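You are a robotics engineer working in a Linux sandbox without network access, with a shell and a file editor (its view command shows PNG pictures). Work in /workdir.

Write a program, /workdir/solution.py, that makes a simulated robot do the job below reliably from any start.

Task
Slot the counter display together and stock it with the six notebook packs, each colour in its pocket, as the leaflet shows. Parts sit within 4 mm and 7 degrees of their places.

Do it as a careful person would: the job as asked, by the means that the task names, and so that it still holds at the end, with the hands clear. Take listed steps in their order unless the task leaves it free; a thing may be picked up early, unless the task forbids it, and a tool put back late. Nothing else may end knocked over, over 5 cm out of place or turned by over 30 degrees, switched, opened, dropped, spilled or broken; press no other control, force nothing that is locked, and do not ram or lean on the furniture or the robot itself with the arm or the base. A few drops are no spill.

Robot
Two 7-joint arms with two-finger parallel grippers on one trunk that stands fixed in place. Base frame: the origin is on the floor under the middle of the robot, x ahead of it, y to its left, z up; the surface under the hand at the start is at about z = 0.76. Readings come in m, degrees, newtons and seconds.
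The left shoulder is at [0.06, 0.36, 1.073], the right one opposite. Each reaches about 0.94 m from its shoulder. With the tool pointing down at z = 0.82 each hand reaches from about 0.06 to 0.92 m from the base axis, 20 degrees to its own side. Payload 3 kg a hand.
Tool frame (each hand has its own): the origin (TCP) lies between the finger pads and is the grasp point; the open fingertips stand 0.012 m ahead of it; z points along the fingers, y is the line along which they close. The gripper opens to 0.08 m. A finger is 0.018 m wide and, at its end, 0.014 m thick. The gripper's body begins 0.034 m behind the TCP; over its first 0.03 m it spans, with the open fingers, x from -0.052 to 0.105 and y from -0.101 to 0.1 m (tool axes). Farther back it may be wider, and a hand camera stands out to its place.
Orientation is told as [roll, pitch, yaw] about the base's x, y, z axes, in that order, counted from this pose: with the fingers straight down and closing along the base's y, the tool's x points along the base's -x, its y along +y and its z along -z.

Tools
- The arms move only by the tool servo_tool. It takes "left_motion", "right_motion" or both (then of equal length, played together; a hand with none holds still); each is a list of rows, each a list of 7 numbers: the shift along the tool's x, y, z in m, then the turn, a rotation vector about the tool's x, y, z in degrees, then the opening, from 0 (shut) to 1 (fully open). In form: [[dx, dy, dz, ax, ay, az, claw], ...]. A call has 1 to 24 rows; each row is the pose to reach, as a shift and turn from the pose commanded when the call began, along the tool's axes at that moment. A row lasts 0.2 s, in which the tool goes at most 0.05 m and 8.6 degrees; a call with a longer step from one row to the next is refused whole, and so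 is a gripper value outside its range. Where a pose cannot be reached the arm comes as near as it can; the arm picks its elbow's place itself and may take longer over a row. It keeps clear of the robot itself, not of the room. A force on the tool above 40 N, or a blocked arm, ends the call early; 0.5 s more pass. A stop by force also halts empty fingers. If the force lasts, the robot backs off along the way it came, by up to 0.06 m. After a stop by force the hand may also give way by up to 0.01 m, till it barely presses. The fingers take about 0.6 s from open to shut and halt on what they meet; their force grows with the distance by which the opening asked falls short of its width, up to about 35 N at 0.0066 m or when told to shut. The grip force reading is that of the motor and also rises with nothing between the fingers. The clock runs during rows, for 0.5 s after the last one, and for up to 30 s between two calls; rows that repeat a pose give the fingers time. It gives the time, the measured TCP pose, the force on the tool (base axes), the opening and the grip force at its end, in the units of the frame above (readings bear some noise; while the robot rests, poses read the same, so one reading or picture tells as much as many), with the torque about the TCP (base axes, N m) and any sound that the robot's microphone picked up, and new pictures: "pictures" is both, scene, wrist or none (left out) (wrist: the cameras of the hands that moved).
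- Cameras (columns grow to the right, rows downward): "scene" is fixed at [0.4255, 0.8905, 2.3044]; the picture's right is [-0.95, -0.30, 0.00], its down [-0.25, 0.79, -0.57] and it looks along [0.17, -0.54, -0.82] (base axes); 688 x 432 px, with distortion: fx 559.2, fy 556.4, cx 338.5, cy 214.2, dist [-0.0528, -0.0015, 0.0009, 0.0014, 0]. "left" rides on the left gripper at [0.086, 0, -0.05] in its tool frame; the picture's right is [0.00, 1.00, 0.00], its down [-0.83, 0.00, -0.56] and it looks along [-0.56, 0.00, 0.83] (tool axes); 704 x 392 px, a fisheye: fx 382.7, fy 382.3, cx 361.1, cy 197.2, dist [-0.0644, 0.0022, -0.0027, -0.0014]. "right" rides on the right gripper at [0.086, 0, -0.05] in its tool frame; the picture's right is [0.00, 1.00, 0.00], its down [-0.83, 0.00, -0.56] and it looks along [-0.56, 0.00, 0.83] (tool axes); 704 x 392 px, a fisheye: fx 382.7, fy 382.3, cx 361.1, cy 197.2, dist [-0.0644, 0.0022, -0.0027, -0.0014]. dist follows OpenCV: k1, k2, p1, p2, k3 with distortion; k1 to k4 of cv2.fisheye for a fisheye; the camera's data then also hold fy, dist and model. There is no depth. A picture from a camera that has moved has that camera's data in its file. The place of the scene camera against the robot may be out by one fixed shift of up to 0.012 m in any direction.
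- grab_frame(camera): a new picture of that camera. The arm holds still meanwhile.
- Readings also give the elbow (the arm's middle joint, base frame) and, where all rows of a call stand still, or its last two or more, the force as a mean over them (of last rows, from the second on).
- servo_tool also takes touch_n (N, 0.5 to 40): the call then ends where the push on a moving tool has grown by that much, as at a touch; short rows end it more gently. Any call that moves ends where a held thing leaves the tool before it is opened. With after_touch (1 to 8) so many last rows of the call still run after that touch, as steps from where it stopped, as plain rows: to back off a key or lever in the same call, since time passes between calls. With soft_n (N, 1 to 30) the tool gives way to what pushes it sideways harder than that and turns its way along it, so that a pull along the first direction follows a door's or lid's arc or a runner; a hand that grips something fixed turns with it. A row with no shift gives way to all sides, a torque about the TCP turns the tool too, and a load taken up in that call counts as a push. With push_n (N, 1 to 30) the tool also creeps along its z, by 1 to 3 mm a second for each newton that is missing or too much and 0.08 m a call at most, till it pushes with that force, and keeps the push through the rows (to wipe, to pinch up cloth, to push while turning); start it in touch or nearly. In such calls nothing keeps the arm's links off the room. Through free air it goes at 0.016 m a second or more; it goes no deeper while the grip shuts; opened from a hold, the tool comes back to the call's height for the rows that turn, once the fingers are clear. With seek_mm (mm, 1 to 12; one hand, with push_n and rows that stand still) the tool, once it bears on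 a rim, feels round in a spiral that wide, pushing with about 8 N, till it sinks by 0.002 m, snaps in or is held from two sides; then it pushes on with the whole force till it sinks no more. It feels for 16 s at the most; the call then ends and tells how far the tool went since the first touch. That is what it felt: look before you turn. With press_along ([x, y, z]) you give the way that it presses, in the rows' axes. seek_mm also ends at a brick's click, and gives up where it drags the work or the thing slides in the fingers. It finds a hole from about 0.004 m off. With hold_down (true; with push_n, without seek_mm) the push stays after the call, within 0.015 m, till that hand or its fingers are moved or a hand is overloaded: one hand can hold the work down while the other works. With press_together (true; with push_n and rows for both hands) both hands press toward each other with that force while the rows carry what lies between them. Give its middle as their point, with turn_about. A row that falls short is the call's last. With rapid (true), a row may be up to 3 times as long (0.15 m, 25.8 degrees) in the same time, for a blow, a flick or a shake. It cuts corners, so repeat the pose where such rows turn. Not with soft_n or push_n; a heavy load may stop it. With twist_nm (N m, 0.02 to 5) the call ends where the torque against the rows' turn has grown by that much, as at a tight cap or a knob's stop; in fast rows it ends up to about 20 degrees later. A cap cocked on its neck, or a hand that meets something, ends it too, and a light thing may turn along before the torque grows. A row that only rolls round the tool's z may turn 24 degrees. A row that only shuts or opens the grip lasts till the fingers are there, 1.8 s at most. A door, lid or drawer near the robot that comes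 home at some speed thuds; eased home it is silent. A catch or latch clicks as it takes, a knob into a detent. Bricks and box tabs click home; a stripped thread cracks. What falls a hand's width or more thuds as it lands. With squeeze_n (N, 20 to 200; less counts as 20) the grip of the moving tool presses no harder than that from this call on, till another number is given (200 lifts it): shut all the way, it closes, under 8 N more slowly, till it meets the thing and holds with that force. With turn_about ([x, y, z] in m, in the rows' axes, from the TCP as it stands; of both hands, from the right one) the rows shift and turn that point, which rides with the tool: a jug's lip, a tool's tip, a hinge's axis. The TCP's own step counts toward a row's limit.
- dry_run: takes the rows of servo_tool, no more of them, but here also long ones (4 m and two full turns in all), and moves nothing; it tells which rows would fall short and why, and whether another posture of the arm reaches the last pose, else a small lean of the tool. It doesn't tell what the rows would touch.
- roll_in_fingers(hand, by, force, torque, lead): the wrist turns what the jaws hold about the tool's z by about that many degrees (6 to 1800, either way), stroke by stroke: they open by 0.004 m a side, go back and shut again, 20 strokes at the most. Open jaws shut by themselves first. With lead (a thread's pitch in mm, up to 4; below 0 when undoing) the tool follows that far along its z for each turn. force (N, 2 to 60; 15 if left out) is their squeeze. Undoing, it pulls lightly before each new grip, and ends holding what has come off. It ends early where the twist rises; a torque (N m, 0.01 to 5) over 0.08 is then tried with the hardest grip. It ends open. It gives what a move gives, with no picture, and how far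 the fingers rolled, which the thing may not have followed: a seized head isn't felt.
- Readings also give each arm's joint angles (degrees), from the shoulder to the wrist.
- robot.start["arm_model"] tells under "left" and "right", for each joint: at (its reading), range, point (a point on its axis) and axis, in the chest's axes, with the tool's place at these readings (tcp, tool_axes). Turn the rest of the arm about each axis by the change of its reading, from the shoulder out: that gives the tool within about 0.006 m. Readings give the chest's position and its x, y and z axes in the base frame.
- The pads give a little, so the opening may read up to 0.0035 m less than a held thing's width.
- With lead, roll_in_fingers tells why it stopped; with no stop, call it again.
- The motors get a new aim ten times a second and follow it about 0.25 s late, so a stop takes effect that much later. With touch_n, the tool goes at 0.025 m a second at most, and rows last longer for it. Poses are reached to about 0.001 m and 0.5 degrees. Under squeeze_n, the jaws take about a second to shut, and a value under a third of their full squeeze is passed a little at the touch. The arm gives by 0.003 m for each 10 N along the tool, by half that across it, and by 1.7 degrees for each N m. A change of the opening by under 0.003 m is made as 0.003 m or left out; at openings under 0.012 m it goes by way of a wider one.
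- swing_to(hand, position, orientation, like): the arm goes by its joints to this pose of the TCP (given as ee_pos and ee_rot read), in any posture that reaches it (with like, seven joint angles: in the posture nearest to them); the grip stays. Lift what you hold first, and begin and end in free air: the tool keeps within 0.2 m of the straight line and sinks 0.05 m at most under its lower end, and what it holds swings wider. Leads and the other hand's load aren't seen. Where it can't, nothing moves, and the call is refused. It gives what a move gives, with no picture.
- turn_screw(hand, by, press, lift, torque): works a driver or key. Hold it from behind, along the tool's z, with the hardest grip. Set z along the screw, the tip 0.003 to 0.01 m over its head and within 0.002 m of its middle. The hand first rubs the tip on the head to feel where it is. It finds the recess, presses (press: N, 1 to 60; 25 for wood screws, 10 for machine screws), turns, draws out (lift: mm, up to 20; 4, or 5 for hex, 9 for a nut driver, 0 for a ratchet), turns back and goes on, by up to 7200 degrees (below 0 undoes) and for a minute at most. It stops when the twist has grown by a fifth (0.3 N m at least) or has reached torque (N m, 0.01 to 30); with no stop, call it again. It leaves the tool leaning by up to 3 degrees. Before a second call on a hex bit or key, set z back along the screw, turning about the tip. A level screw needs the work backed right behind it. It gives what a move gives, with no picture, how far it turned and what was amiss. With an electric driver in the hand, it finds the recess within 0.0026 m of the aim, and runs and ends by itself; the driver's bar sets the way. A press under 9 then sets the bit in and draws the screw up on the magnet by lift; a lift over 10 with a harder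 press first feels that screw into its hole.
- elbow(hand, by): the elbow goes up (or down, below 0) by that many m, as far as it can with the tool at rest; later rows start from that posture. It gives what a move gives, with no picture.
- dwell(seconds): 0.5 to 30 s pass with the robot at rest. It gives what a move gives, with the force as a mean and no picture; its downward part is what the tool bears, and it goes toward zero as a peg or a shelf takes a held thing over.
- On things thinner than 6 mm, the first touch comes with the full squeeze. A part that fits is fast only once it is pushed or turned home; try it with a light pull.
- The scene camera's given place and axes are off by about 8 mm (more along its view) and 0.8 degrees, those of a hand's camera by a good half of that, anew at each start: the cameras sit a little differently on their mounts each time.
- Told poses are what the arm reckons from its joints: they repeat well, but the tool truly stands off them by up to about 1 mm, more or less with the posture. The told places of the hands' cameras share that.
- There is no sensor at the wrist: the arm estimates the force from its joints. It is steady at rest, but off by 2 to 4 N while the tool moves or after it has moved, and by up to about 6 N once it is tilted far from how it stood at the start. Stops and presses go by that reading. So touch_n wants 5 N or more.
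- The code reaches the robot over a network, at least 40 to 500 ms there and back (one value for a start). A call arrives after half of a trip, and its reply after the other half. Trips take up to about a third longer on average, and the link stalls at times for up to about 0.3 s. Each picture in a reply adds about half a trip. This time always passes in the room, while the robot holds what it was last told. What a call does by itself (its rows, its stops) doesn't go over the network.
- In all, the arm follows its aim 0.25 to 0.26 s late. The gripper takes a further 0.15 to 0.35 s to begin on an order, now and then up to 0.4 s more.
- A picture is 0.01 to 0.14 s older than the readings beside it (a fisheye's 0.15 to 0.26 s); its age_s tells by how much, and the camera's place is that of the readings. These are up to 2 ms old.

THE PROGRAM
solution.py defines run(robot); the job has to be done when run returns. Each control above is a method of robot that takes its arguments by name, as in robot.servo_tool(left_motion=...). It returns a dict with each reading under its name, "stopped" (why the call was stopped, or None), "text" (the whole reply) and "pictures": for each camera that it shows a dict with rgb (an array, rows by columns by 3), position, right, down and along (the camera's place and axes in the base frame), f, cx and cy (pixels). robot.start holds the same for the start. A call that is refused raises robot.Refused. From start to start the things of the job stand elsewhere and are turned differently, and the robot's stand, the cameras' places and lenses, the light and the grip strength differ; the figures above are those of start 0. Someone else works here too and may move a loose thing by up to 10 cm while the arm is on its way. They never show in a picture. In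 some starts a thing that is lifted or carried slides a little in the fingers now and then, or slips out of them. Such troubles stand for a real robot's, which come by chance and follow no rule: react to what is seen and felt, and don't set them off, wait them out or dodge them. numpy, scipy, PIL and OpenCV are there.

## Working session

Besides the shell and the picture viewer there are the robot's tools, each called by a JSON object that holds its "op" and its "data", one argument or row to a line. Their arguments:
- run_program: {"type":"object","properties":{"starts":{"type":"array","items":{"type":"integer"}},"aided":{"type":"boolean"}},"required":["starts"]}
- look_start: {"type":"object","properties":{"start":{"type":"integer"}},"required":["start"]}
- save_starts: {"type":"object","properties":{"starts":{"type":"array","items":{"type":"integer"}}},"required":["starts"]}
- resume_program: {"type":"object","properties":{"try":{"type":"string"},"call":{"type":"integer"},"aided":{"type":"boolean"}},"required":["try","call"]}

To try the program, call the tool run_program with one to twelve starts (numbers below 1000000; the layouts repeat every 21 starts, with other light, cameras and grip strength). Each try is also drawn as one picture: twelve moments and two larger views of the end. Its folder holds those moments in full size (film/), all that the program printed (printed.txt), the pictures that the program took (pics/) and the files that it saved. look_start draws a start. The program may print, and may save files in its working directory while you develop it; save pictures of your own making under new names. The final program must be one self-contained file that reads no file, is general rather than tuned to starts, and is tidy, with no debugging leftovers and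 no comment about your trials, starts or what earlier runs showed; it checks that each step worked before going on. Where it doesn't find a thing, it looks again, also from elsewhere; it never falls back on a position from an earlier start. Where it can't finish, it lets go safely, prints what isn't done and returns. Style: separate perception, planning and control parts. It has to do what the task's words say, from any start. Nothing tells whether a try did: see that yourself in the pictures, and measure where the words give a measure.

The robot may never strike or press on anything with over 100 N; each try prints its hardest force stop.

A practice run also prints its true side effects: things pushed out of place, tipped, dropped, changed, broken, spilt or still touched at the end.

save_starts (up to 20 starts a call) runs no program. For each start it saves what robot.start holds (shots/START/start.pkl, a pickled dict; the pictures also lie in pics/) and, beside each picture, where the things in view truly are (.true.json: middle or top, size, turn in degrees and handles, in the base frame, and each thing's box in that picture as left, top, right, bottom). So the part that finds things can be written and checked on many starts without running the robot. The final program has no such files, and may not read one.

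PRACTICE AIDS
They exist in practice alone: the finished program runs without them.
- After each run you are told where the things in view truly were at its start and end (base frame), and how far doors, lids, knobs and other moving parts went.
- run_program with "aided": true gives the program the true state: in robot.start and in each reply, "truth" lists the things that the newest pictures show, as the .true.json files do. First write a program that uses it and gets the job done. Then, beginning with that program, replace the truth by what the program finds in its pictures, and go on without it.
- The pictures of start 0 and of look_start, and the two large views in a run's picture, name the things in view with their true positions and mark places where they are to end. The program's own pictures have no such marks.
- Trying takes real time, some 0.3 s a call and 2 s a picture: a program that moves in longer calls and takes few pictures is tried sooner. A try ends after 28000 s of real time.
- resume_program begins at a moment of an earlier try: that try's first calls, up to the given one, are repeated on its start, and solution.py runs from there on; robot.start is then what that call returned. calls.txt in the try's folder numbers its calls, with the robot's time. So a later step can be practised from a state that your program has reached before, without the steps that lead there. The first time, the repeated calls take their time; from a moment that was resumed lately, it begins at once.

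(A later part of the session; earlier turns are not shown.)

```bash
cd /workdir && wc -l src/*.py && cat src/c_planning.py
```

```text
   456 src/a_model.py
   447 src/b_perception.py
   263 src/bb_search.py
   205 src/bc_table.py
   688 src/c_planning.py
   132 src/d_control.py
   778 src/e_job.py
  2969 total


# ======================================================================================
# PLANNING
# ======================================================================================

DOWN = np.diag([-1.0, 1.0, -1.0, 1.0])          # the tool with its fingers straight down
SIDE = {"left": 1, "right": -1}
OTHER = {"left": "right", "right": "left"}
SHOULDER = {hand: np.array([0.06, 0.36 * SIDE[hand], 1.073]) for hand in HANDS}
UPPER_ARM, FOREARM, FOREARM_KINK, WRIST_OFFSET, WRIST_TO_TCP = 0.3266, 0.3928, 12.0, 0.088, 0.207
LONGEST_STRETCH, SHORTEST_STRETCH, FARTHEST_ACROSS = 0.711, 0.24, 0.22
TWIST_MIDDLE, TWIST_SPAN = -45.0, 157.0         # of the last joint
MOST_BEND, MOST_ROLL = 135.0, 115.0             # between forearm and tool, and about the forearm
STEEPEST = 67.0                                 # the tool's tilt near to things
STAND_OFF = 0.065                               # of a hand that looks at what it is about to grip
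APPROACH = (0, 0.015, 0.03, STAND_OFF)          # where its room is checked on the way in
WAY_IN = 0.008                                  # from fingertips to a part, when they begin to feel their way
HANDS_APART, WRISTS_APART, ARMS_APART = 0.025, 0.2, 0.05
CAMERA_IN_TOOL, CAMERA_DIP = np.array([0.086, 0, -0.05]), 56.0


def tool_pose(position, yaw=0.0, pitch=0.0):
    return pose(position, yaw, pitch) @ DOWN


def backed_off(tool, distance):
    return tool @ pose((0, 0, -distance))


def dot(first, second):
    return (first * second).sum(-1, keepdims=True)


def tilt_of(tools):
    """How far the fingers point away from straight down."""
    return np.degrees(np.arccos(np.clip(-tools[..., 2, 2], -1, 1)))


class Wrist:
    """How an arm with its elbow up holds the tool, or each of several tools."""

    def __init__(self, hand, tools):
        axis = tools[..., :3, 2]
        forearm = flange = tools[..., :3, 3] - WRIST_TO_TCP * axis - SHOULDER[hand]
        for _ in range(2):
            out = unit(forearm - dot(forearm, axis) * axis)
            centre = flange - WRIST_OFFSET * out
            length = np.sqrt(dot(centre, centre))
            cosine = (length ** 2 + FOREARM ** 2 - UPPER_ARM ** 2) / (2 * length * FOREARM)
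            droop = np.arccos(np.clip(cosine, -1, 1)) + np.radians(FOREARM_KINK)
            under = unit(centre * centre[..., 2:] / length ** 2 - EZ)
            forearm = centre / length * np.cos(droop) + under * np.sin(droop)
        twist = np.degrees(np.arctan2(-dot(out, tools[..., :3, 1]), -dot(out, tools[..., :3, 0])))[..., 0]
        self.stretch, self.twist = length[..., 0], wrap(SIDE[hand] * twist - TWIST_MIDDLE)
        self.bend = np.degrees(np.arccos(np.clip(dot(forearm, axis)[..., 0], -1, 1)))
        self.roll = np.degrees(np.arccos(np.clip(dot(unit(np.cross(forearm, axis)), unit(np.cross(EZ, centre)))[..., 0], -1, 1)))
        self.forearm, inward = np.zeros(tools.shape), SIDE[hand] * np.cross(axis, out)
        self.forearm[..., :3, :] = np.stack([np.cross(inward, forearm), inward, forearm, centre + SHOULDER[hand]], -1)
        self.forearm[..., 3, 3] = 1


def reaches(hand, tools):
    wrist = Wrist(hand, tools)
    easy = (tilt_of(tools) < 8) | (wrist.roll <= np.minimum(4 * wrist.bend - 45, MOST_ROLL)) & (wrist.bend <= MOST_BEND)
    return (easy & (SHORTEST_STRETCH <= wrist.stretch) & (wrist.stretch <= LONGEST_STRETCH)
            & (np.abs(wrist.twist) <= TWIST_SPAN) & (SIDE[hand] * wrist.forearm[..., 1, 3] >= -FARTHEST_ACROSS))


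def within_reach(hand, tool):
    """The pose, drawn toward the shoulder as far as the arm's length demands."""
    for _ in range(6):
        excess = Wrist(hand, tool).stretch - LONGEST_STRETCH
        if excess <= 0:
            break
        tool = pose(unit((SHOULDER[hand] - tool[:3, 3]) * (1, 1, 0)) * (excess + 0.0003)) @ tool
    return tool


def leg(hand, start, end, step=0.04, turn=7.5):
    """Poses along a straight line, with the tool turning the way round that the wrist can go."""
    def coordinates(tool):
        tilt = unit(np.cross(-EZ, tool[:3, 2])) * tilt_of(tool)
        out = tool[:3, 3] - SHOULDER[hand]
        middle = np.degrees(np.arctan2(out[1], out[0])) + TWIST_MIDDLE * SIDE[hand]
        yaw = yaw_of(step_pose([0, 0, 0, *-tilt]) @ tool @ DOWN)
        return np.r_[tool[:3, 3], tilt[:2], middle + wrap(yaw - middle)]

    first, change = coordinates(start), coordinates(end) - coordinates(start)
    if gap_between(start, end)[1] < 10:
        change[5] = wrap(change[5])
    count = int(max(np.linalg.norm(change[:3]) / step, np.linalg.norm(change[3:]) / turn)) + 1
    return [step_pose([*values[:5], 0]) @ pose(yaw=values[5]) @ DOWN
            for values in (first + change * (i + 1) / count for i in range(count))]


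def box_gaps(first, second, poses):
    """For each pose of the first boxes in the frame of the second, a lower bound of their
    distance, from the axes that may separate them. Boxes come as (lows, highs)."""
    turns = poses[:, :3, :3]
    own, eye = turns.transpose(0, 2, 1), np.broadcast_to(np.eye(3), turns.shape)
    mixed = np.cross(eye[:, :, None], own[:, None] + (1e-7, 2e-7, 3e-7)).reshape(-1, 9, 3)
    axes = np.concatenate([eye, own, unit(mixed)], axis=1)
    middles = (first[0] + first[1]) / 2 @ own + poses[:, None, :3, 3]
    at_first = axes @ middles.transpose(0, 2, 1)
    half_first = np.abs(axes @ turns) @ (first[1] - first[0]).T / 2
    at_second, half_second = axes @ (second[0] + second[1]).T / 2, np.abs(axes) @ (second[1] - second[0]).T / 2
    gaps = np.abs(at_first[..., None] - at_second[:, :, None]) - half_first[..., None] - half_second[:, :, None]
    return gaps.max(1).min((1, 2))


def clearance(movers, poses, scene, most=0.06):
    """For each pose, the room between the scene and the bodies that ride in that pose's frame."""
    poses = np.reshape(poses, (-1, 4, 4))
    room = np.full(len(poses), most)
    for mover, body in itertools.product(movers, scene):
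        relative = inverse(body.pose) @ poses @ mover.pose
        middles = relative[:, :3, :3] @ mover.shape.middle + relative[:, :3, 3]
        outside = np.maximum(np.abs(middles - body.shape.middle) - body.shape.size / 2, 0)
        near = np.linalg.norm(outside, axis=1) - np.linalg.norm(mover.shape.size) / 2 < room
        if near.any():
            gaps = box_gaps((mover.shape.lows, mover.shape.highs), (body.shape.lows, body.shape.highs),
                            relative[near])
            room[near] = np.minimum(room[near], gaps)
    return room


def arm_room(hand, tools, scene):
    """The room that the forearm has, with the tool in each of these poses."""
    return clearance([Body("forearm", np.eye(4), LOWER_ARM)], Wrist(hand, np.array(tools)).forearm, scene, 0.02)


def arms_apart(*tools):
    """The room between the two arms, for each pair of poses of the left tool and the right one."""
    links = [((Body("forearm", np.eye(4), LOWER_ARM), Wrist(hand, poses).forearm), (Body("palm", np.eye(4), PALM), poses))
             for hand, poses in zip(HANDS, tools)]
    return np.min([clearance([left], np.linalg.inv(at_right) @ at_left, [right], 0.1)
                   for (left, at_left), (right, at_right) in itertools.product(*links)], axis=0)


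def room_for(body, places, scene, most=0.06):
    """The room that a body would have in each of these places."""
    return clearance([Body(body.kind, np.eye(4), body.shape)], places, scene, most)


def hand_movers(opening, hold=None):
    """The bodies that ride with a tool: the hand, and what it holds."""
    movers = hand_bodies(np.eye(4), opening)
    return movers + [Body(hold.part.kind, inverse(hold.grip))] if hold else movers


def route(hand, start, goal, movers, scene):
    """Up, across and down, at the lowest height that leaves enough room. Returns the poses and that room."""
    floor, scene = max(start[2, 3], goal[2, 3]), [*scene, TABLE]
    at_start, at_goal = clearance(movers, [start, goal], scene)
    wanted, best = min(0.04, 0.9 * at_goal), None
    for height in np.arange(floor, max(1.33, floor + 0.01), 0.02):
        corners = [start, *(within_reach(hand, raised(end, height - end[2, 3])) for end in (start, goal)), goal]
        pairs = list(zip(corners, corners[1:]))
        up, across, down = (clearance(movers, leg(hand, *pair, 0.012, 4), scene).min() for pair in pairs)
        up -= min(at_start, 0)
        room = min(across, wanted) + 3 * min(up, down, 0)
        if best is None or room > best[0] + 0.002:
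            best = room, min(across, up, down), pairs
        if room >= wanted or across >= wanted and up < 0:
            break
    _, room, pairs = best
    path = [tool for pair in pairs if max(gap_between(*pair)) > 1e-4 for tool in leg(hand, *pair)]
    return [within_reach(hand, tool) for tool in path[:-1]] + [goal], room


def way_out(part, tool, movers, scene):
    """The shift that lifts a gripped part from among the things round it."""
    axes = [axis * np.sign(axis[2]) for axis in part.pose[:3, :3].T]
    ways = [way for way in (*axes, EZ, -tool[:3, 2]) if way[2] > 0.5]

    def room_along(start, way):
        path = [pose(way * lift) @ start for lift in np.arange(0.006, 0.12, 0.008)]
        return np.minimum(clearance(movers, path, scene), 0.001).mean()

    way = max(ways, key=lambda way: room_along(tool, way) + 0.0005 * way[2])
    lifts = np.arange(0.035, 0.13, 0.015)
    return way * next((lift for lift in lifts if room_along(pose(way * lift) @ tool, EZ) > 0), lifts[-1])


def lift_for(movers, tool, scene, room):
    """How far the tool has to be raised till its bodies have that much room."""
    lifts = np.arange(0, 0.3, 0.001)
    enough = clearance(movers, [raised(tool, lift) for lift in lifts], scene, room + 0.001) >= room
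    return lifts[np.argmax(enough)]


class Grasp:
    """A way to take a part: the hand, the tool's pose in the part's frame, the width between
    the fingers and how far they reach down the part's sides; once it is chosen, also the part."""

    def __init__(self, hand, grip, width, depth, cost):
        self.hand, self.grip, self.width, self.depth, self.cost = hand, grip, width, depth, cost
        self.part, self.first_grip = None, grip

    @property
    def gape(self):
        """How far the fingers open round the part."""
        return min(FULL_OPENING, self.width + (0.006 if self.width == PACK_THICKNESS else 0.011))

    @property
    def flat_grip(self):
        """The grip as the pads allow it: the part lies flat between them, and can only slide and turn there."""
        return self.first_grip @ step_pose(pose_step(inverse(self.first_grip) @ self.grip) * (1, 0, 1, 0, 1, 0))

    def changed(self, **values):
        grasp = copy.copy(self)
        vars(grasp).update(values)
        return grasp


def both_ways(*values):
    return sorted({sign * value for value in values for sign in (-1, 1)})


# The plain grips on an upright part: places along its top edge, depths of the fingertips under
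# that edge, and turns of the tool about its closing line. Deep grips bear a part that slides a little.
PLAIN_GRIPS = {
    "panel": ((NOTCH_AT[-1],), (0.04, 0.032, 0.024), (0,)),
    **dict.fromkeys([*BOARD_HEIGHT, "header"],
                    (both_ways(0, 0.035, 0.05, 0.058, 0.068), (0.04, 0.032, 0.024, 0.018, 0.013), (0,))),
    "low riser": (both_ways(0, 0.015, 0.03), (0.024, 0.013), both_ways(0, 20)),
    "tall riser": (both_ways(0, 0.015, 0.03), (0.04, 0.026, 0.013), both_ways(0, 20)),
    "pack": (both_ways(0, 0.012, 0.024, 0.034), (0.036, 0.027, 0.0175), both_ways(0, 15, 30)),
    "post": (both_ways(0, 0.007), (0.04, 0.024), both_ways(*range(0, 70, 6))),
}


def grasps_along(shape, frame, width, alongs, depths, pitches):
    """The grasps over one side of a part. The frame's z points out of that side, its y is the closing line."""
    found = []
    for along, depth, pitch, yaw in itertools.product(alongs, depths, pitches, (0, 180)):
        grip = frame @ tool_pose((along, 0, FINGER_TIP - depth)) @ pose(pitch=pitch, yaw=yaw)
        sight = inverse(grip) @ pose(shape.middle)
        poor_view = sight[0, 3] > 0.002
        lever = np.linalg.norm(np.cross(grip[:3, 3] - shape.middle, frame[:3, 2]))
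        found.append(Grasp(None, grip, width, depth, 20 * lever - 100 * depth + abs(pitch) / 20 + 2 * poor_view))
    rooms = clearance(hand_movers(found[0].gape), [grasp.grip for grasp in found], [Body("part", np.eye(4), shape)])
    return [grasp.changed(hand=hand) for grasp, room in zip(found, rooms) if room > 0.0003 for hand in HANDS]


@functools.cache
def plain_grasps(kind):
    shape = SHAPES[kind]
    return grasps_along(shape, pose(shape.size * EZ), PACK_THICKNESS if kind == "pack" else shape.size[1], *PLAIN_GRIPS[kind])


def pinches(kind):
    """The blocks of a part that fit between the fingers, each with the axis along which they close."""
    shape = SHAPES[kind]
    low, high = shape.lows.min(0), shape.highs.max(0)
    if kind == "pack":
        return [(shape.lows[1] * (1, 1, 0), shape.highs[1], 1)]
    found = [(low, high, axis) for axis in range(3) if shape.size[axis] < FULL_OPENING - 0.004]
    if kind == "panel":
        found.append((low, np.array([2 * NOTCH_AT[0] - low[0], high[1], BOARD_HEIGHT["price board"] + SLOT_DEPTH]), 2))
    return found


def side_frames(low, high, closing):
    """The four sides of a block round its closing line: each one's frame, its length, and the depth under it."""
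    size, axes = high - low, np.eye(3)
    for out in (sign * axes[axis] for axis in range(3) if axis != closing for sign in (1, -1)):
        frame = pose((low + high + out * size) / 2)
        frame[:3, :3] = np.transpose([np.cross(axes[closing], out), axes[closing], out])
        yield frame, np.abs(frame[:3, 0]) @ size, np.abs(out) @ size


@functools.cache
def all_grasps(kind):
    """The grasps for a part that lies in any pose."""
    shape, found = SHAPES[kind], []
    for low, high, closing in pinches(kind):
        for frame, length, room in side_frames(low, high, closing):
            span = max(0.0, length / 2 - 0.012)
            alongs = np.linspace(-span, span, 1 + 2 * round(span / 0.024))
            depths = (0.002, 0.008) if room <= PLATE else [d for d in (0.012, 0.024, 0.038) if d < room + 0.011]
            pitches = both_ways(0, 15, 30) if room <= PLATE else both_ways(0, 20, 40, 60)
            found += grasps_along(shape, frame, round((high - low)[closing], 4), alongs, depths, pitches)
    on_part = [np.any(np.all((shape.lows - 0.003 < point) & (point < shape.highs + 0.003), axis=1))
               for point in (apply(grasp.grip, (0, 0, FINGER_TIP - min(grasp.depth / 2, 0.009))) for grasp in found)]
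    found = list(itertools.compress(found, on_part))
    return plain_grasps(kind) + [grasp.changed(cost=grasp.cost + 1.5 + 3 * (abs(grasp.grip[2, 1]) > 0.5)) for grasp in found]
< truncated lines 298-440 >
...gs(giver, takers, scene):
    """The ways in which one hand can offer its part so that the other gets one of the takers' grasps:
    each as that grasp and the part's pose."""
    part = giver.part
    giving = [body for back in (0, 0.04) for body in hand_bodies(backed_off(giver.grip, back), giver.gape)]
    wrist = apply(giver.grip, (0, 0, -WRIST_TO_TCP))
    takers = [grasp for grasp in takers if grasp.hand != giver.hand
              and np.linalg.norm(apply(grasp.grip, (0, 0, -WRIST_TO_TCP)) - wrist) > WRISTS_APART]
    takers = with_room(takers, np.eye(4), giving, (0, 0.035, STAND_OFF), HANDS_APART, HANDS_APART + 0.006)
    for taker in takers[:6] + takers[6::1 + len(takers) // 14]:
        grips = {grasp.hand: grasp.grip for grasp in (giver, taker)}
        across = unit(apply(grips["left"], (0, 0, -WRIST_TO_TCP)) - apply(grips["right"], (0, 0, -WRIST_TO_TCP)))
        up = -grips["left"][:3, 2] - grips["right"][:3, 2] + 0.05 * grips["left"][:3, 0] + 0.04 * grips["right"][:3, 0]
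        up = unit(up - (up @ across) * across)
        frame = pose((giver.grip + taker.grip)[:3, 3] / 2)
        frame[:3, :3] = np.transpose([np.cross(across, up), across, up])
        places = MEETINGS @ inverse(frame)
        able, strain = np.ones(len(places), bool), 3 * places[:, 2, 3] + 2 * np.abs(places[:, 1, 3])
        for hand, back in itertools.product(HANDS, (0, STAND_OFF)):
            tools = backed_off(places @ grips[hand], back)
            arm = Wrist(hand, tools)
            able &= reaches(hand, tools) & (tilt_of(tools) < 100)
            strain += (tilt_of(tools) / 70) ** 2 + ((arm.bend - 70) / 70) ** 2 + (arm.twist / TWIST_SPAN) ** 4
        movers = [Body(part.kind, np.eye(4)), *giving, *hand_bodies(backed_off(taker.grip, 0.03), FULL_OPENING)]
        places = places[able][np.argsort(strain[able])[:60]]
        places = places[clearance(movers, places, [*scene, TABLE]) >= 0.05]
        if len(places):
            yield taker.changed(part=part), places[0]


def relays(giver, takers, scene):
    """The meetings after which the first hand can take the part back with one of the takers' grasps."""
    firm = [grasp for grasp in all_grasps(giver.part.kind) if grasp.depth > 0.02]
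    return (meeting for meeting in meetings(giver, firm, scene) if any(meetings(meeting[0], takers, scene)))


def cautious_steps(distance, narrows):
    """Steps along a way; they are shortest round the depths at which something may be met."""
    depths = np.linspace(0, distance, int(np.ceil(max(distance, 0) / 0.0011)) + 1)[1:]
    near = np.abs(depths[:, None] - narrows).min(1) < 0.0045
    return depths[near | (np.arange(len(depths))[::-1] % 3 == 0)]


POST_LEAN, POST_INSET = 8.0, 0.003


def post_corner(hand):
    """Toward which corner of its hole a post is led: the back one on the hand's own side."""
    return np.array([-SIDE[hand], 1.0, 0])


def entering_pose(kind, place, hand):
    """How a part goes down toward its place: a panel with its back corner first, a post leaning
    with one corner well inside the hole, and a part for a pocket a little off the back wall."""
    if kind == "panel":
        corner = pose((0.07, 0, 0))
        return place @ corner @ pose(pitch=2.5) @ inverse(corner)
    if kind == "post":
        way = post_corner(hand)
        corner = pose(place[:3, 3] + way * POST_SIDE / 2)
        return corner @ step_pose([*-way * POST_INSET, *np.cross(EZ, way) * POST_LEAN]) @ inverse(corner) @ place
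    return pose((0, -0.0015 * (kind in POCKETED), 0)) @ place


def plan_true_up(post, place, scene, hands):
    """A wide grasp round the top of a leaning post, were it upright, that closes along its lean."""
    closing = np.argmax(np.abs((inverse(place) @ post.pose)[:2, 2]))
    options = [grasp.changed(width=0.032) for grasp in all_grasps("post")
               if grasp.hand in hands and abs(grasp.grip[closing, 1]) > 0.9 and grasp.grip[2, 3] > POST_LENGTH - 0.02]
    return next(iter(usable(options, place, scene, (0, STAND_OFF))), None)


def looking_pose(target, bearing, distance, dip=CAMERA_DIP, tilt=0.0):
    """The tool's pose whose camera sees the target from that far, along that bearing and dip."""
    tool = tool_pose((0, 0, 0), bearing, -tilt)
    ray = pose(yaw=bearing, pitch=dip)[:3, 0]
    return pose(target - distance * ray - apply(tool, CAMERA_IN_TOOL)) @ tool


def plan_lookout(hand, target, bearings, scene, keep_off=(), distances=(0.24, 0.28, 0.32, 0.36, 0.4, 0.45),
                 slants=((45, 0), (35, 12), (60, 0))):
    """Where an empty hand can stand to see the target: near to it, and along a liked bearing."""
    options = itertools.product(enumerate(bearings), enumerate(distances), enumerate(slants))
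    movers = hand_movers(FULL_OPENING)
    for (_, bearing), (_, distance), (_, slant) in sorted(options, key=lambda o: sum(rank for rank, _ in o)):
        tool = looking_pose(target, bearing, distance, *slant)
        if (reaches(hand, tool) and tool[2, 3] > TABLE_Z + 0.06 and clearance(movers, tool, scene)[0] >= 0.03
                and clearance(movers, tool, keep_off, 0.08)[0] >= 0.07):
            return tool
    return None


TABLE_FRONT = 0.39                              # no thing is set down nearer than this
SITE_X, SITE_YAW = 0.53, -90.0
SITE_SHIFT, SITE_TURN = 0.018, 6.0              # how near to the site is near enough
TURNING_ROOM = 0.055                            # the plinth is turned this much nearer, away from the racks


def plan_site(plinth, scene):
    """Where the display is to be built: facing the robot, in reach of both hands, clear of the racks."""
    sites = [pose((SITE_X, y, TABLE_Z), SITE_YAW) for y in np.arange(-0.12, 0.121, 0.01)]
    deep = Body("plinth", pose((0, 0.05, 0)), Shape().block(*plinth.shape.size[:2] + (0, 0.1), PLINTH_TOP))
    room = clearance([deep], sites, scene, 0.06)
    return sites[int(np.argmax(room - 0.2 * np.abs([site[1, 3] for site in sites])))]


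def turn_to(place, goal):
    return wrap(yaw_of(goal) - yaw_of(place))


def swept_by(plinth, site):
    """The room that the plinth takes on its way to the site, and with the fingertips that turn it there."""
    shift, turn = site[:3, 3] - plinth.pose[:3, 3], turn_to(plinth.pose, site)
    wide = Shape().block(*plinth.shape.size[:2] + 0.04 * (abs(turn) > SITE_TURN), PLINTH_TOP)
    return ([Body("plinth", pose(shift * share) @ plinth.pose) for share in np.linspace(0, 1, 6)]
            + [Body("plinth", site @ pose(yaw=-turn * share), wide) for share in np.linspace(0, 1, 2 + int(abs(turn) / 12))])


def leading(flags):
    """How many of the flags are set, from the first one on."""
    return int(np.argmin(np.r_[flags, False]))


def free_run(hand, tools, scene):
    """The first of these poses, as far as the shut hand and its arm have reach and room."""
    tools = np.array(tools)
    free = (clearance(hand_movers(0.0), tools, scene, 0.01) >= 0.008) & (arm_room(hand, tools, scene) >= 0.01)
    return tools[:leading(reaches(hand, tools) & free)]


def plan_drag(plinth, site, scene):
    """Fingertips on the plinth's leading rim draw it toward the site; it lags a little behind them.
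    Returns the hand and its poses."""
    shift = 1.06 * (site[:3, 3] - plinth.pose[:3, 3])
    heading, rim = unit(shift @ plinth.pose[:3, :3]), plinth.shape.size[:2] / 2 - 0.017
    point = apply(plinth.pose, heading / np.max(np.abs(heading[:2]) / rim) + (PLINTH_TOP + FINGER_TIP) * EZ)
    runs = [(hand, free_run(hand, [tool_pose(point + shift * share, yaw * SIDE[hand])
                                   for share in np.linspace(0, 1, 20)], scene))
            for hand, yaw in itertools.product(HANDS, (-90, -45, -135, 0))]
    return max(((hand, run) for hand, run in runs if len(run) > 3), default=None,
               key=lambda option: len(option[1]) - Wrist(option[0], option[1][0]).stretch)


def plan_carry(plinth, site, scene):
    """Both hands take the plinth between their shut fingertips, and turn and slide it toward the site as far as they
    can. At its long sides they keep apart by pushing near opposite corners, which serves only to turn it.
    Returns each hand's poses, which begin and end clear of the plinth, and its last pose."""
    turn, half, shift = turn_to(plinth.pose, site), plinth.shape.size / 2, site[:3, 3] - plinth.pose[:3, 3]
    places = np.array([pose(shift * min(1, share * max(1, abs(turn) / 30))) @ plinth.pose @ pose(yaw=turn * share)
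                       for share in np.linspace(0, 1, 3 + int(abs(turn) / 3 + np.linalg.norm(shift) / 0.01))])

    def hold(hand, out, lever):
        point, options = out * half + np.sign(turn) * lever * np.cross(EZ, out) + (0.014 + FINGER_TIP) * EZ, []
        for yaw in range(0, 360, 30):
            finger = np.abs(out @ pose(yaw=yaw)[:3, :3]) @ (0.009, 0.016, 0)
            pressing, clear = (places @ tool_pose(point + out * (finger + gap), yaw) for gap in (-0.0035, 0.011))
            options.append((min(len(free_run(hand, tools, scene)) for tools in (pressing, clear)), pressing, clear))
        return max(options, key=lambda option: option[0] + SIDE[hand] * option[1][option[0] // 2, 1, 0])

    plans, holds = [], [(EX, 0), (EX, 0.04), (EX, 0.07)] + [(EY, 0.085), (EY, 0.11)] * bool(abs(turn) >= SITE_TURN)
    for (out, lever), sign in itertools.product(holds, (1, -1)):
        counts, pressing, clear = zip(*(hold(hand, sign * SIDE[hand] * out, lever) for hand in HANDS))
        count = min(*counts, leading(arms_apart(*pressing) >= ARMS_APART))
        if count >= 3 and pressing[0][0, 1, 3] > pressing[1][0, 1, 3]:
            paths = [[*(blend(off[0], on[0], share) for share in (0.35, 0.65, 0.85, 1)), *on[:count], on[count - 1], off[count - 1]]
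                     for on, off in zip(pressing, clear)]
            plans.append((dict(zip(HANDS, paths)), places[count - 1]))
    return max(plans, key=lambda plan: len(plan[0]["left"]), default=None)


def plan_touch(part, shifts, scene):
    """A hand and its poses, to draw the part through these shifts with a fingertip on its leading half."""
    for lead in (0.02, 0.035, 0):
        over = part.middle + lead * unit(shifts[-1, :3, 3]) + 0.3 * EZ
        shares = [free_share(point, (point - 0.6 * EZ)[None], part, 0.003)[0]
                  for point in over + 0.007 * np.array([EX, EY, -EX, -EY])]
        if max(shares) == 1:
            continue
        top = over + (FINGER_TIP - 0.6 * min(shares) - 0.003) * EZ
        for hand, tilt, yaw in itertools.product(sorted(HANDS, key=lambda hand: -SIDE[hand] * top[1]),
                                                 (0, 15, 30), range(0, 360, 30)):
            path = shifts @ tool_pose(top, yaw, -tilt)
            if len(free_run(hand, path, scene)) == len(path):
                return hand, path
    return None


def plan_nudge(part, scene, handy):
    """A part that cannot be gripped where it lies is drawn to a place where it is handy, along a way
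    on which it does not tip over. Returns the hand and its poses."""
    others, flat = [body for body in scene if body is not part], come_to_rest(part.shape, part.pose)
    size, least = part.shape.size, min(0.008, room_for(part, part.pose, others)[0] - 0.001)
    ways = [pose(yaw=yaw)[:3, :3] @ flat[:3, np.argmin(np.abs(flat[2, :3]) - size)] for yaw in range(0, 360, 30)]
    ways = [way for way in ways if np.max(np.abs(way @ flat[:3, :3]) / size) * (np.abs(flat[2, :3]) @ size) < 0.62]
    for distance, way in itertools.product((0.02, 0.04, 0.06, 0.08, 0.11, 0.14, 0.18, 0.23), ways):
        shifts, moved = np.array([pose(way * distance * share) for share in np.linspace(0, 1, 11)]), copy.copy(part)
        moved.pose = shifts[-1] @ flat
        if (moved.middle[0] >= TABLE_FRONT and room_for(part, shifts @ part.pose, others).min() >= least
                and room_for(part, moved.pose, others)[0] >= 0.008):
            plan = plan_touch(part, shifts, others)
            if plan and handy(moved, others):
                return plan
    return None


def table_spots(near, span):
    """Places on the strip of table in front of the racks, the nearest first."""
    spots = [pose((x, y, TABLE_Z), yaw) for x in np.arange(TABLE_FRONT, 0.6, 0.025) for y in np.arange(*span, 0.025)
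             for yaw in (0, 90) if (y > span[0] + 0.04 if yaw else x > TABLE_FRONT + 0.02)]
    return sorted(spots, key=lambda spot: np.linalg.norm(spot[:3, 3] - near))


def plan_aside(hold, held, scene):
    """A free spot for a part that is held in that pose, with its lowest face on the table."""
    level = come_to_rest(hold.part.shape, held)
    middle = apply(level, hold.part.shape.middle)
    places = np.array(table_spots(middle, (-0.6, 0.6))) @ pose((-middle[0], -middle[1], -TABLE_Z)) @ level
    rooms = room_for(hold.part, places, scene)
    return next((place for margin in (0.055, 0.02) for place in places[rooms >= margin]
                 if usable([hold], place, scene)), None)


SMALL_PULL, SMALL_TURN = 0.04, 20.0             # well short of putting a rack out of place


def plan_pull(rack, home, scene):
    """Where a rack is to be drawn so that its parts can be taken. The board rack goes back to its
    home later; the others stay, and are drawn only a little."""
    base, origin, yaw = rack[0], home[:3, 3], yaw_of(home)
    if base.kind == "post stand":
        way = unit((SHOULDER["left" if origin[1] > 0 else "right"] - origin) * (1, 1, 0))
        turn = np.clip(wrap(np.degrees(np.arctan2(way[1], way[0])) + 90 - yaw, 180), -SMALL_TURN, SMALL_TURN)
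        places = (pose(origin + way * SMALL_PULL * shift, yaw + turn * share)
                  for shift in (1, 0.75, 0.5) for share in (1, 0.5, 0))
    else:
        pulls = np.arange(0.025, 0.24, 0.01) if base.kind == "board rack" else (0.03, SMALL_PULL)
        places = (home @ pose((0, -pull, 0)) for spare in (0.03, 0.012, 0.002) for pull in pulls
                  if all_handy(rack, home @ pose((0, spare - pull, 0)), scene))
    place = next((place for place in places if room_for(base, place, scene)[0] >= 0.008
                  and plan_handle(rack, place, scene)), base.pose)
    distance, angle = gap_between(base.pose, place)
    return place if distance > 0.005 or angle > 4 else None


def all_handy(rack, place, scene):
    """Whether the rack's parts could be taken from straight above, were it at that place."""
    motion = place @ inverse(rack[0].pose)
    return all(usable([grasp for grasp in plain_grasps(part.kind) if tilt_of(grasp.grip) < 1], motion @ as_gripped(part), scene)
               for part in rack[1:])


def plan_handle(rack, place, scene):
    """The foremost part by which the rack can be slid to that place, and the grasp for it."""
    for part in sorted(rack[1:], key=lambda part: part.middle[0]):
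        options = ways_to_take(part, plain_grasps(part.kind), [*scene, *rack])
        for grasp in usable(options, place @ inverse(rack[0].pose) @ as_gripped(part), scene):
            return grasp.changed(part=part)
    return None
```

```bash
cd /workdir && sed -n 296,442p src/c_planning.py
```

```text
def in_reach(options, place):
    """The grasps with which their hands can come to the part there, hold it and lift it a little."""
    found = []
    for hand in HANDS:
        own = [grasp for grasp in options if grasp.hand == hand]
        tools = place @ np.reshape([grasp.grip for grasp in own], (-1, 4, 4))
        outside = tools @ step_pose(np.outer([-grasp.depth - WAY_IN for grasp in own], np.eye(6)[2]))
        able = (reaches(hand, tools) & reaches(hand, raised(tools, 0.035)) & reaches(hand, outside)
                & (tilt_of(tools) <= STEEPEST))
        strain = 3 * np.maximum(Wrist(hand, tools).stretch - 0.5, 0) + np.maximum(tilt_of(tools) - 30, 0) / 15
        found += [own[i].changed(cost=own[i].cost + strain[i]) for i in np.flatnonzero(able)]
    return found


def with_room(options, place, scene, backs=(0,), least=0.0015, ample=0.0075):
    """The grasps whose hands have room there, and on the last stretch of their way in; the best first."""
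    for back in backs:
        found = []
        for gape in {grasp.gape for grasp in options}:
            own = [grasp for grasp in options if grasp.gape == gape]
            tools = backed_off(place @ np.array([grasp.grip for grasp in own]), back)
            rooms = clearance(hand_movers(gape if back < STAND_OFF else FULL_OPENING), tools, scene, ample)
            found += [grasp.changed(cost=grasp.cost + (back == 0) * 200 * (ample - room))
                      for grasp, room in zip(own, rooms) if room >= least]
        options = found
    return sorted(options, key=lambda grasp: grasp.cost)


def usable(options, place, scene, backs=(0,), least=0.0015):
    """The grasps for which hand and forearm have reach and room with the part at that place."""
    found = []
    options = with_room(in_reach(options, place), place, [*scene, TABLE], backs, least, least + 0.006)
    for hand in HANDS:
        own = [grasp for grasp in options if grasp.hand == hand]
        if own:
            tools = place @ np.array([grasp.grip for grasp in own])
            rooms = [arm_room(hand, backed_off(tools, back), [*scene, TABLE]) for back in {0, max(backs)}]
            found += itertools.compress(own, np.min(rooms, axis=0) >= 0.005)
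    return sorted(found, key=lambda grasp: grasp.cost)


def ways_to_take(part, options, scene, least=0.0015):
    """The grasps with which the part can be taken where it is; those that have snagged come last.
    A board that leans toward the part gives way to the fingers."""
    def snags(grasp):
        return sum(np.abs(grasp.grip - grip).max() < 0.4 and gap_between(grasp.grip, grip)[0] < 0.02 for grip in part.snags)

    leaning = [body for body in scene if body is not part and body.thin and leans(body)]
    firm = [body for body in scene if body is not part and body not in leaning]
    firm += [Body(body.kind, as_gripped(body)) for body in leaning]
    options = usable(options, as_gripped(part), firm, APPROACH, least)
    options = with_room(options, as_gripped(part), leaning, least=-0.006, ample=least)
    return sorted((grasp.changed(part=part, cost=grasp.cost + 2.5 * snags(grasp)) for grasp in options), key=cost_of)


class Goal:
    """Where a part is to go: its poses there, the things round it, and from how high it may be let go."""

    def __init__(self, part, place, scene, drop=0.0):
        self.places, self.drop = [place @ turn for turn in turns_of(part)], drop
        self.scene = [body for body in scene if body is not part]

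    def ways(self, options, least=0.0015, backs=(0,)):
        """The grasps that suit the goal, each with the pose that it gives the part; the best first."""
        found = [(grasp, place) for place in self.places
                 for grasp in usable(options, raised(place, self.drop), self.scene, backs, least)]
        return sorted(found, key=lambda way: way[0].cost)


def plan_grasp(part, scene, goal=None, least=0.0015):
    """The best plain grasp that has reach and room both where the part is and at its goal."""
    options = ways_to_take(part, plain_grasps(part.kind), scene, least)
    if goal is not None:
        options = [grasp for grasp, _ in goal.ways(options)]
    return options[0] if options else None


def cost_of(grasp):
    return np.inf if grasp is None else grasp.cost


def plan_pick(part, scene, goal):
    """A grasp for a part in any pose: one that suits the goal, or else one that leads to such a grasp
    by way of the table or of the other hand."""
    grasp = plan_grasp(part, scene, goal)
    if grasp is not None and not part.snags:
        return grasp
    options, others = ways_to_take(part, all_grasps(part.kind), scene), [body for body in scene if body is not part]
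    direct = next((grasp for grasp, _ in goal.ways(options)), None)
    options = [grasp for grasp in options if grasp.cost + 6 < cost_of(direct)]
    if not options:
        return direct
    takers = [grasp for grasp, _ in goal.ways(all_grasps(part.kind))]
    givers = options[:6] + options[6::1 + len(options) // 30]
    stops = [] if direct else plan_stops(part, goal, others)
    ways = itertools.chain((grasp for stop in stops for grasp, _ in stop.ways(options)),
                           (giver for giver in givers if any(meetings(giver, takers, others))),
                           (giver for giver in givers[:12] if any(relays(giver, takers, others))))
    return next(ways, direct)


def plan_stops(part, goal, scene):
    """The ways to stand a riser or a pack on the table for a new grip: first those from which it can
    go to the goal, then those from which it can go to one of these."""
    turns = {"pack": [pose()], "low riser": [pose(), pose(pitch=90)],
             "tall riser": [pose(), pose(pitch=90), pose(roll=90)]}.get(part.kind, [])
    spots = [spot for spot in table_spots(np.array([0.5, 0, TABLE_Z]), (-0.45, 0.45)) if not yaw_of(spot)]
    rooms = clearance([Body("spot", np.eye(4), Shape().block(0.1, 0.1, 0.15))], spots, scene, 0.1)
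    sides = np.array([spot[1, 3] for spot in spots])
    spots = [spots[np.argmax(np.where(side * sides > 0.1, rooms, -1) - 0.01 * np.abs(sides))] for side in SIDE.values()]
    places = [come_to_rest(part.shape, spot @ pose(yaw=yaw) @ turn @ pose(-part.shape.middle))
              for spot in spots for turn in turns for yaw in range(0, 180 if part.reversible else 360, 45)]
    stops = [Goal(part, place, scene) for place in places if room_for(part, place, scene)[0] >= 0.015]

    def grips(ways):
        return {(grasp.hand, grasp.grip.tobytes()): grasp.cost for grasp, _ in ways[::-1]}

    offers, found = {stop: grips(stop.ways(all_grasps(part.kind), 0.003, APPROACH)) for stop in stops}, []
    wanted = grips(goal.ways(all_grasps(part.kind))) if stops else {}
    for _ in range(2):
        costs = {stop: min((cost + wanted[key] for key, cost in offer.items() if key in wanted), default=np.inf)
                 for stop, offer in offers.items() if stop not in found}
        level = sorted((stop for stop in costs if costs[stop] < np.inf), key=costs.get)
        wanted = {key: cost + costs[stop] for stop in level[::-1] for key, cost in offers[stop].items()}
        found += level
    return found


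MEETINGS = np.array([pose((x, y, z), yaw, pitch, roll) for x in (0.45, 0.55, 0.68) for y in (0, 0.13, -0.13)
                     for z in (0.93, 1.02, 1.12) for yaw in both_ways(0, 30) for pitch in both_ways(0, 25)
                     for roll in both_ways(0, 20)])


def meetings(giver, takers, scene):
    """The ways in which one hand can offer its part so that the other gets one of the takers' grasps:
    each as that grasp and the part's pose."""
    part = giver.part
    giving = [body for back in (0, 0.04) for body in hand_bodies(backed_off(giver.grip, back), giver.gape)]
    wrist = apply(giver.grip, (0, 0, -WRIST_TO_TCP))
    takers = [grasp for grasp in takers if grasp.hand != giver.hand
              and np.linalg.norm(apply(grasp.grip, (0, 0, -WRIST_TO_TCP)) - wrist) > WRISTS_APART]
    takers = with_room(takers, np.eye(4), giving, (0, 0.035, STAND_OFF), HANDS_APART, HANDS_APART + 0.006)
    for taker in takers[:6] + takers[6::1 + len(takers) // 14]:
        grips = {grasp.hand: grasp.grip for grasp in (giver, taker)}
        across = unit(apply(grips["left"], (0, 0, -WRIST_TO_TCP)) - apply(grips["right"], (0, 0, -WRIST_TO_TCP)))
```

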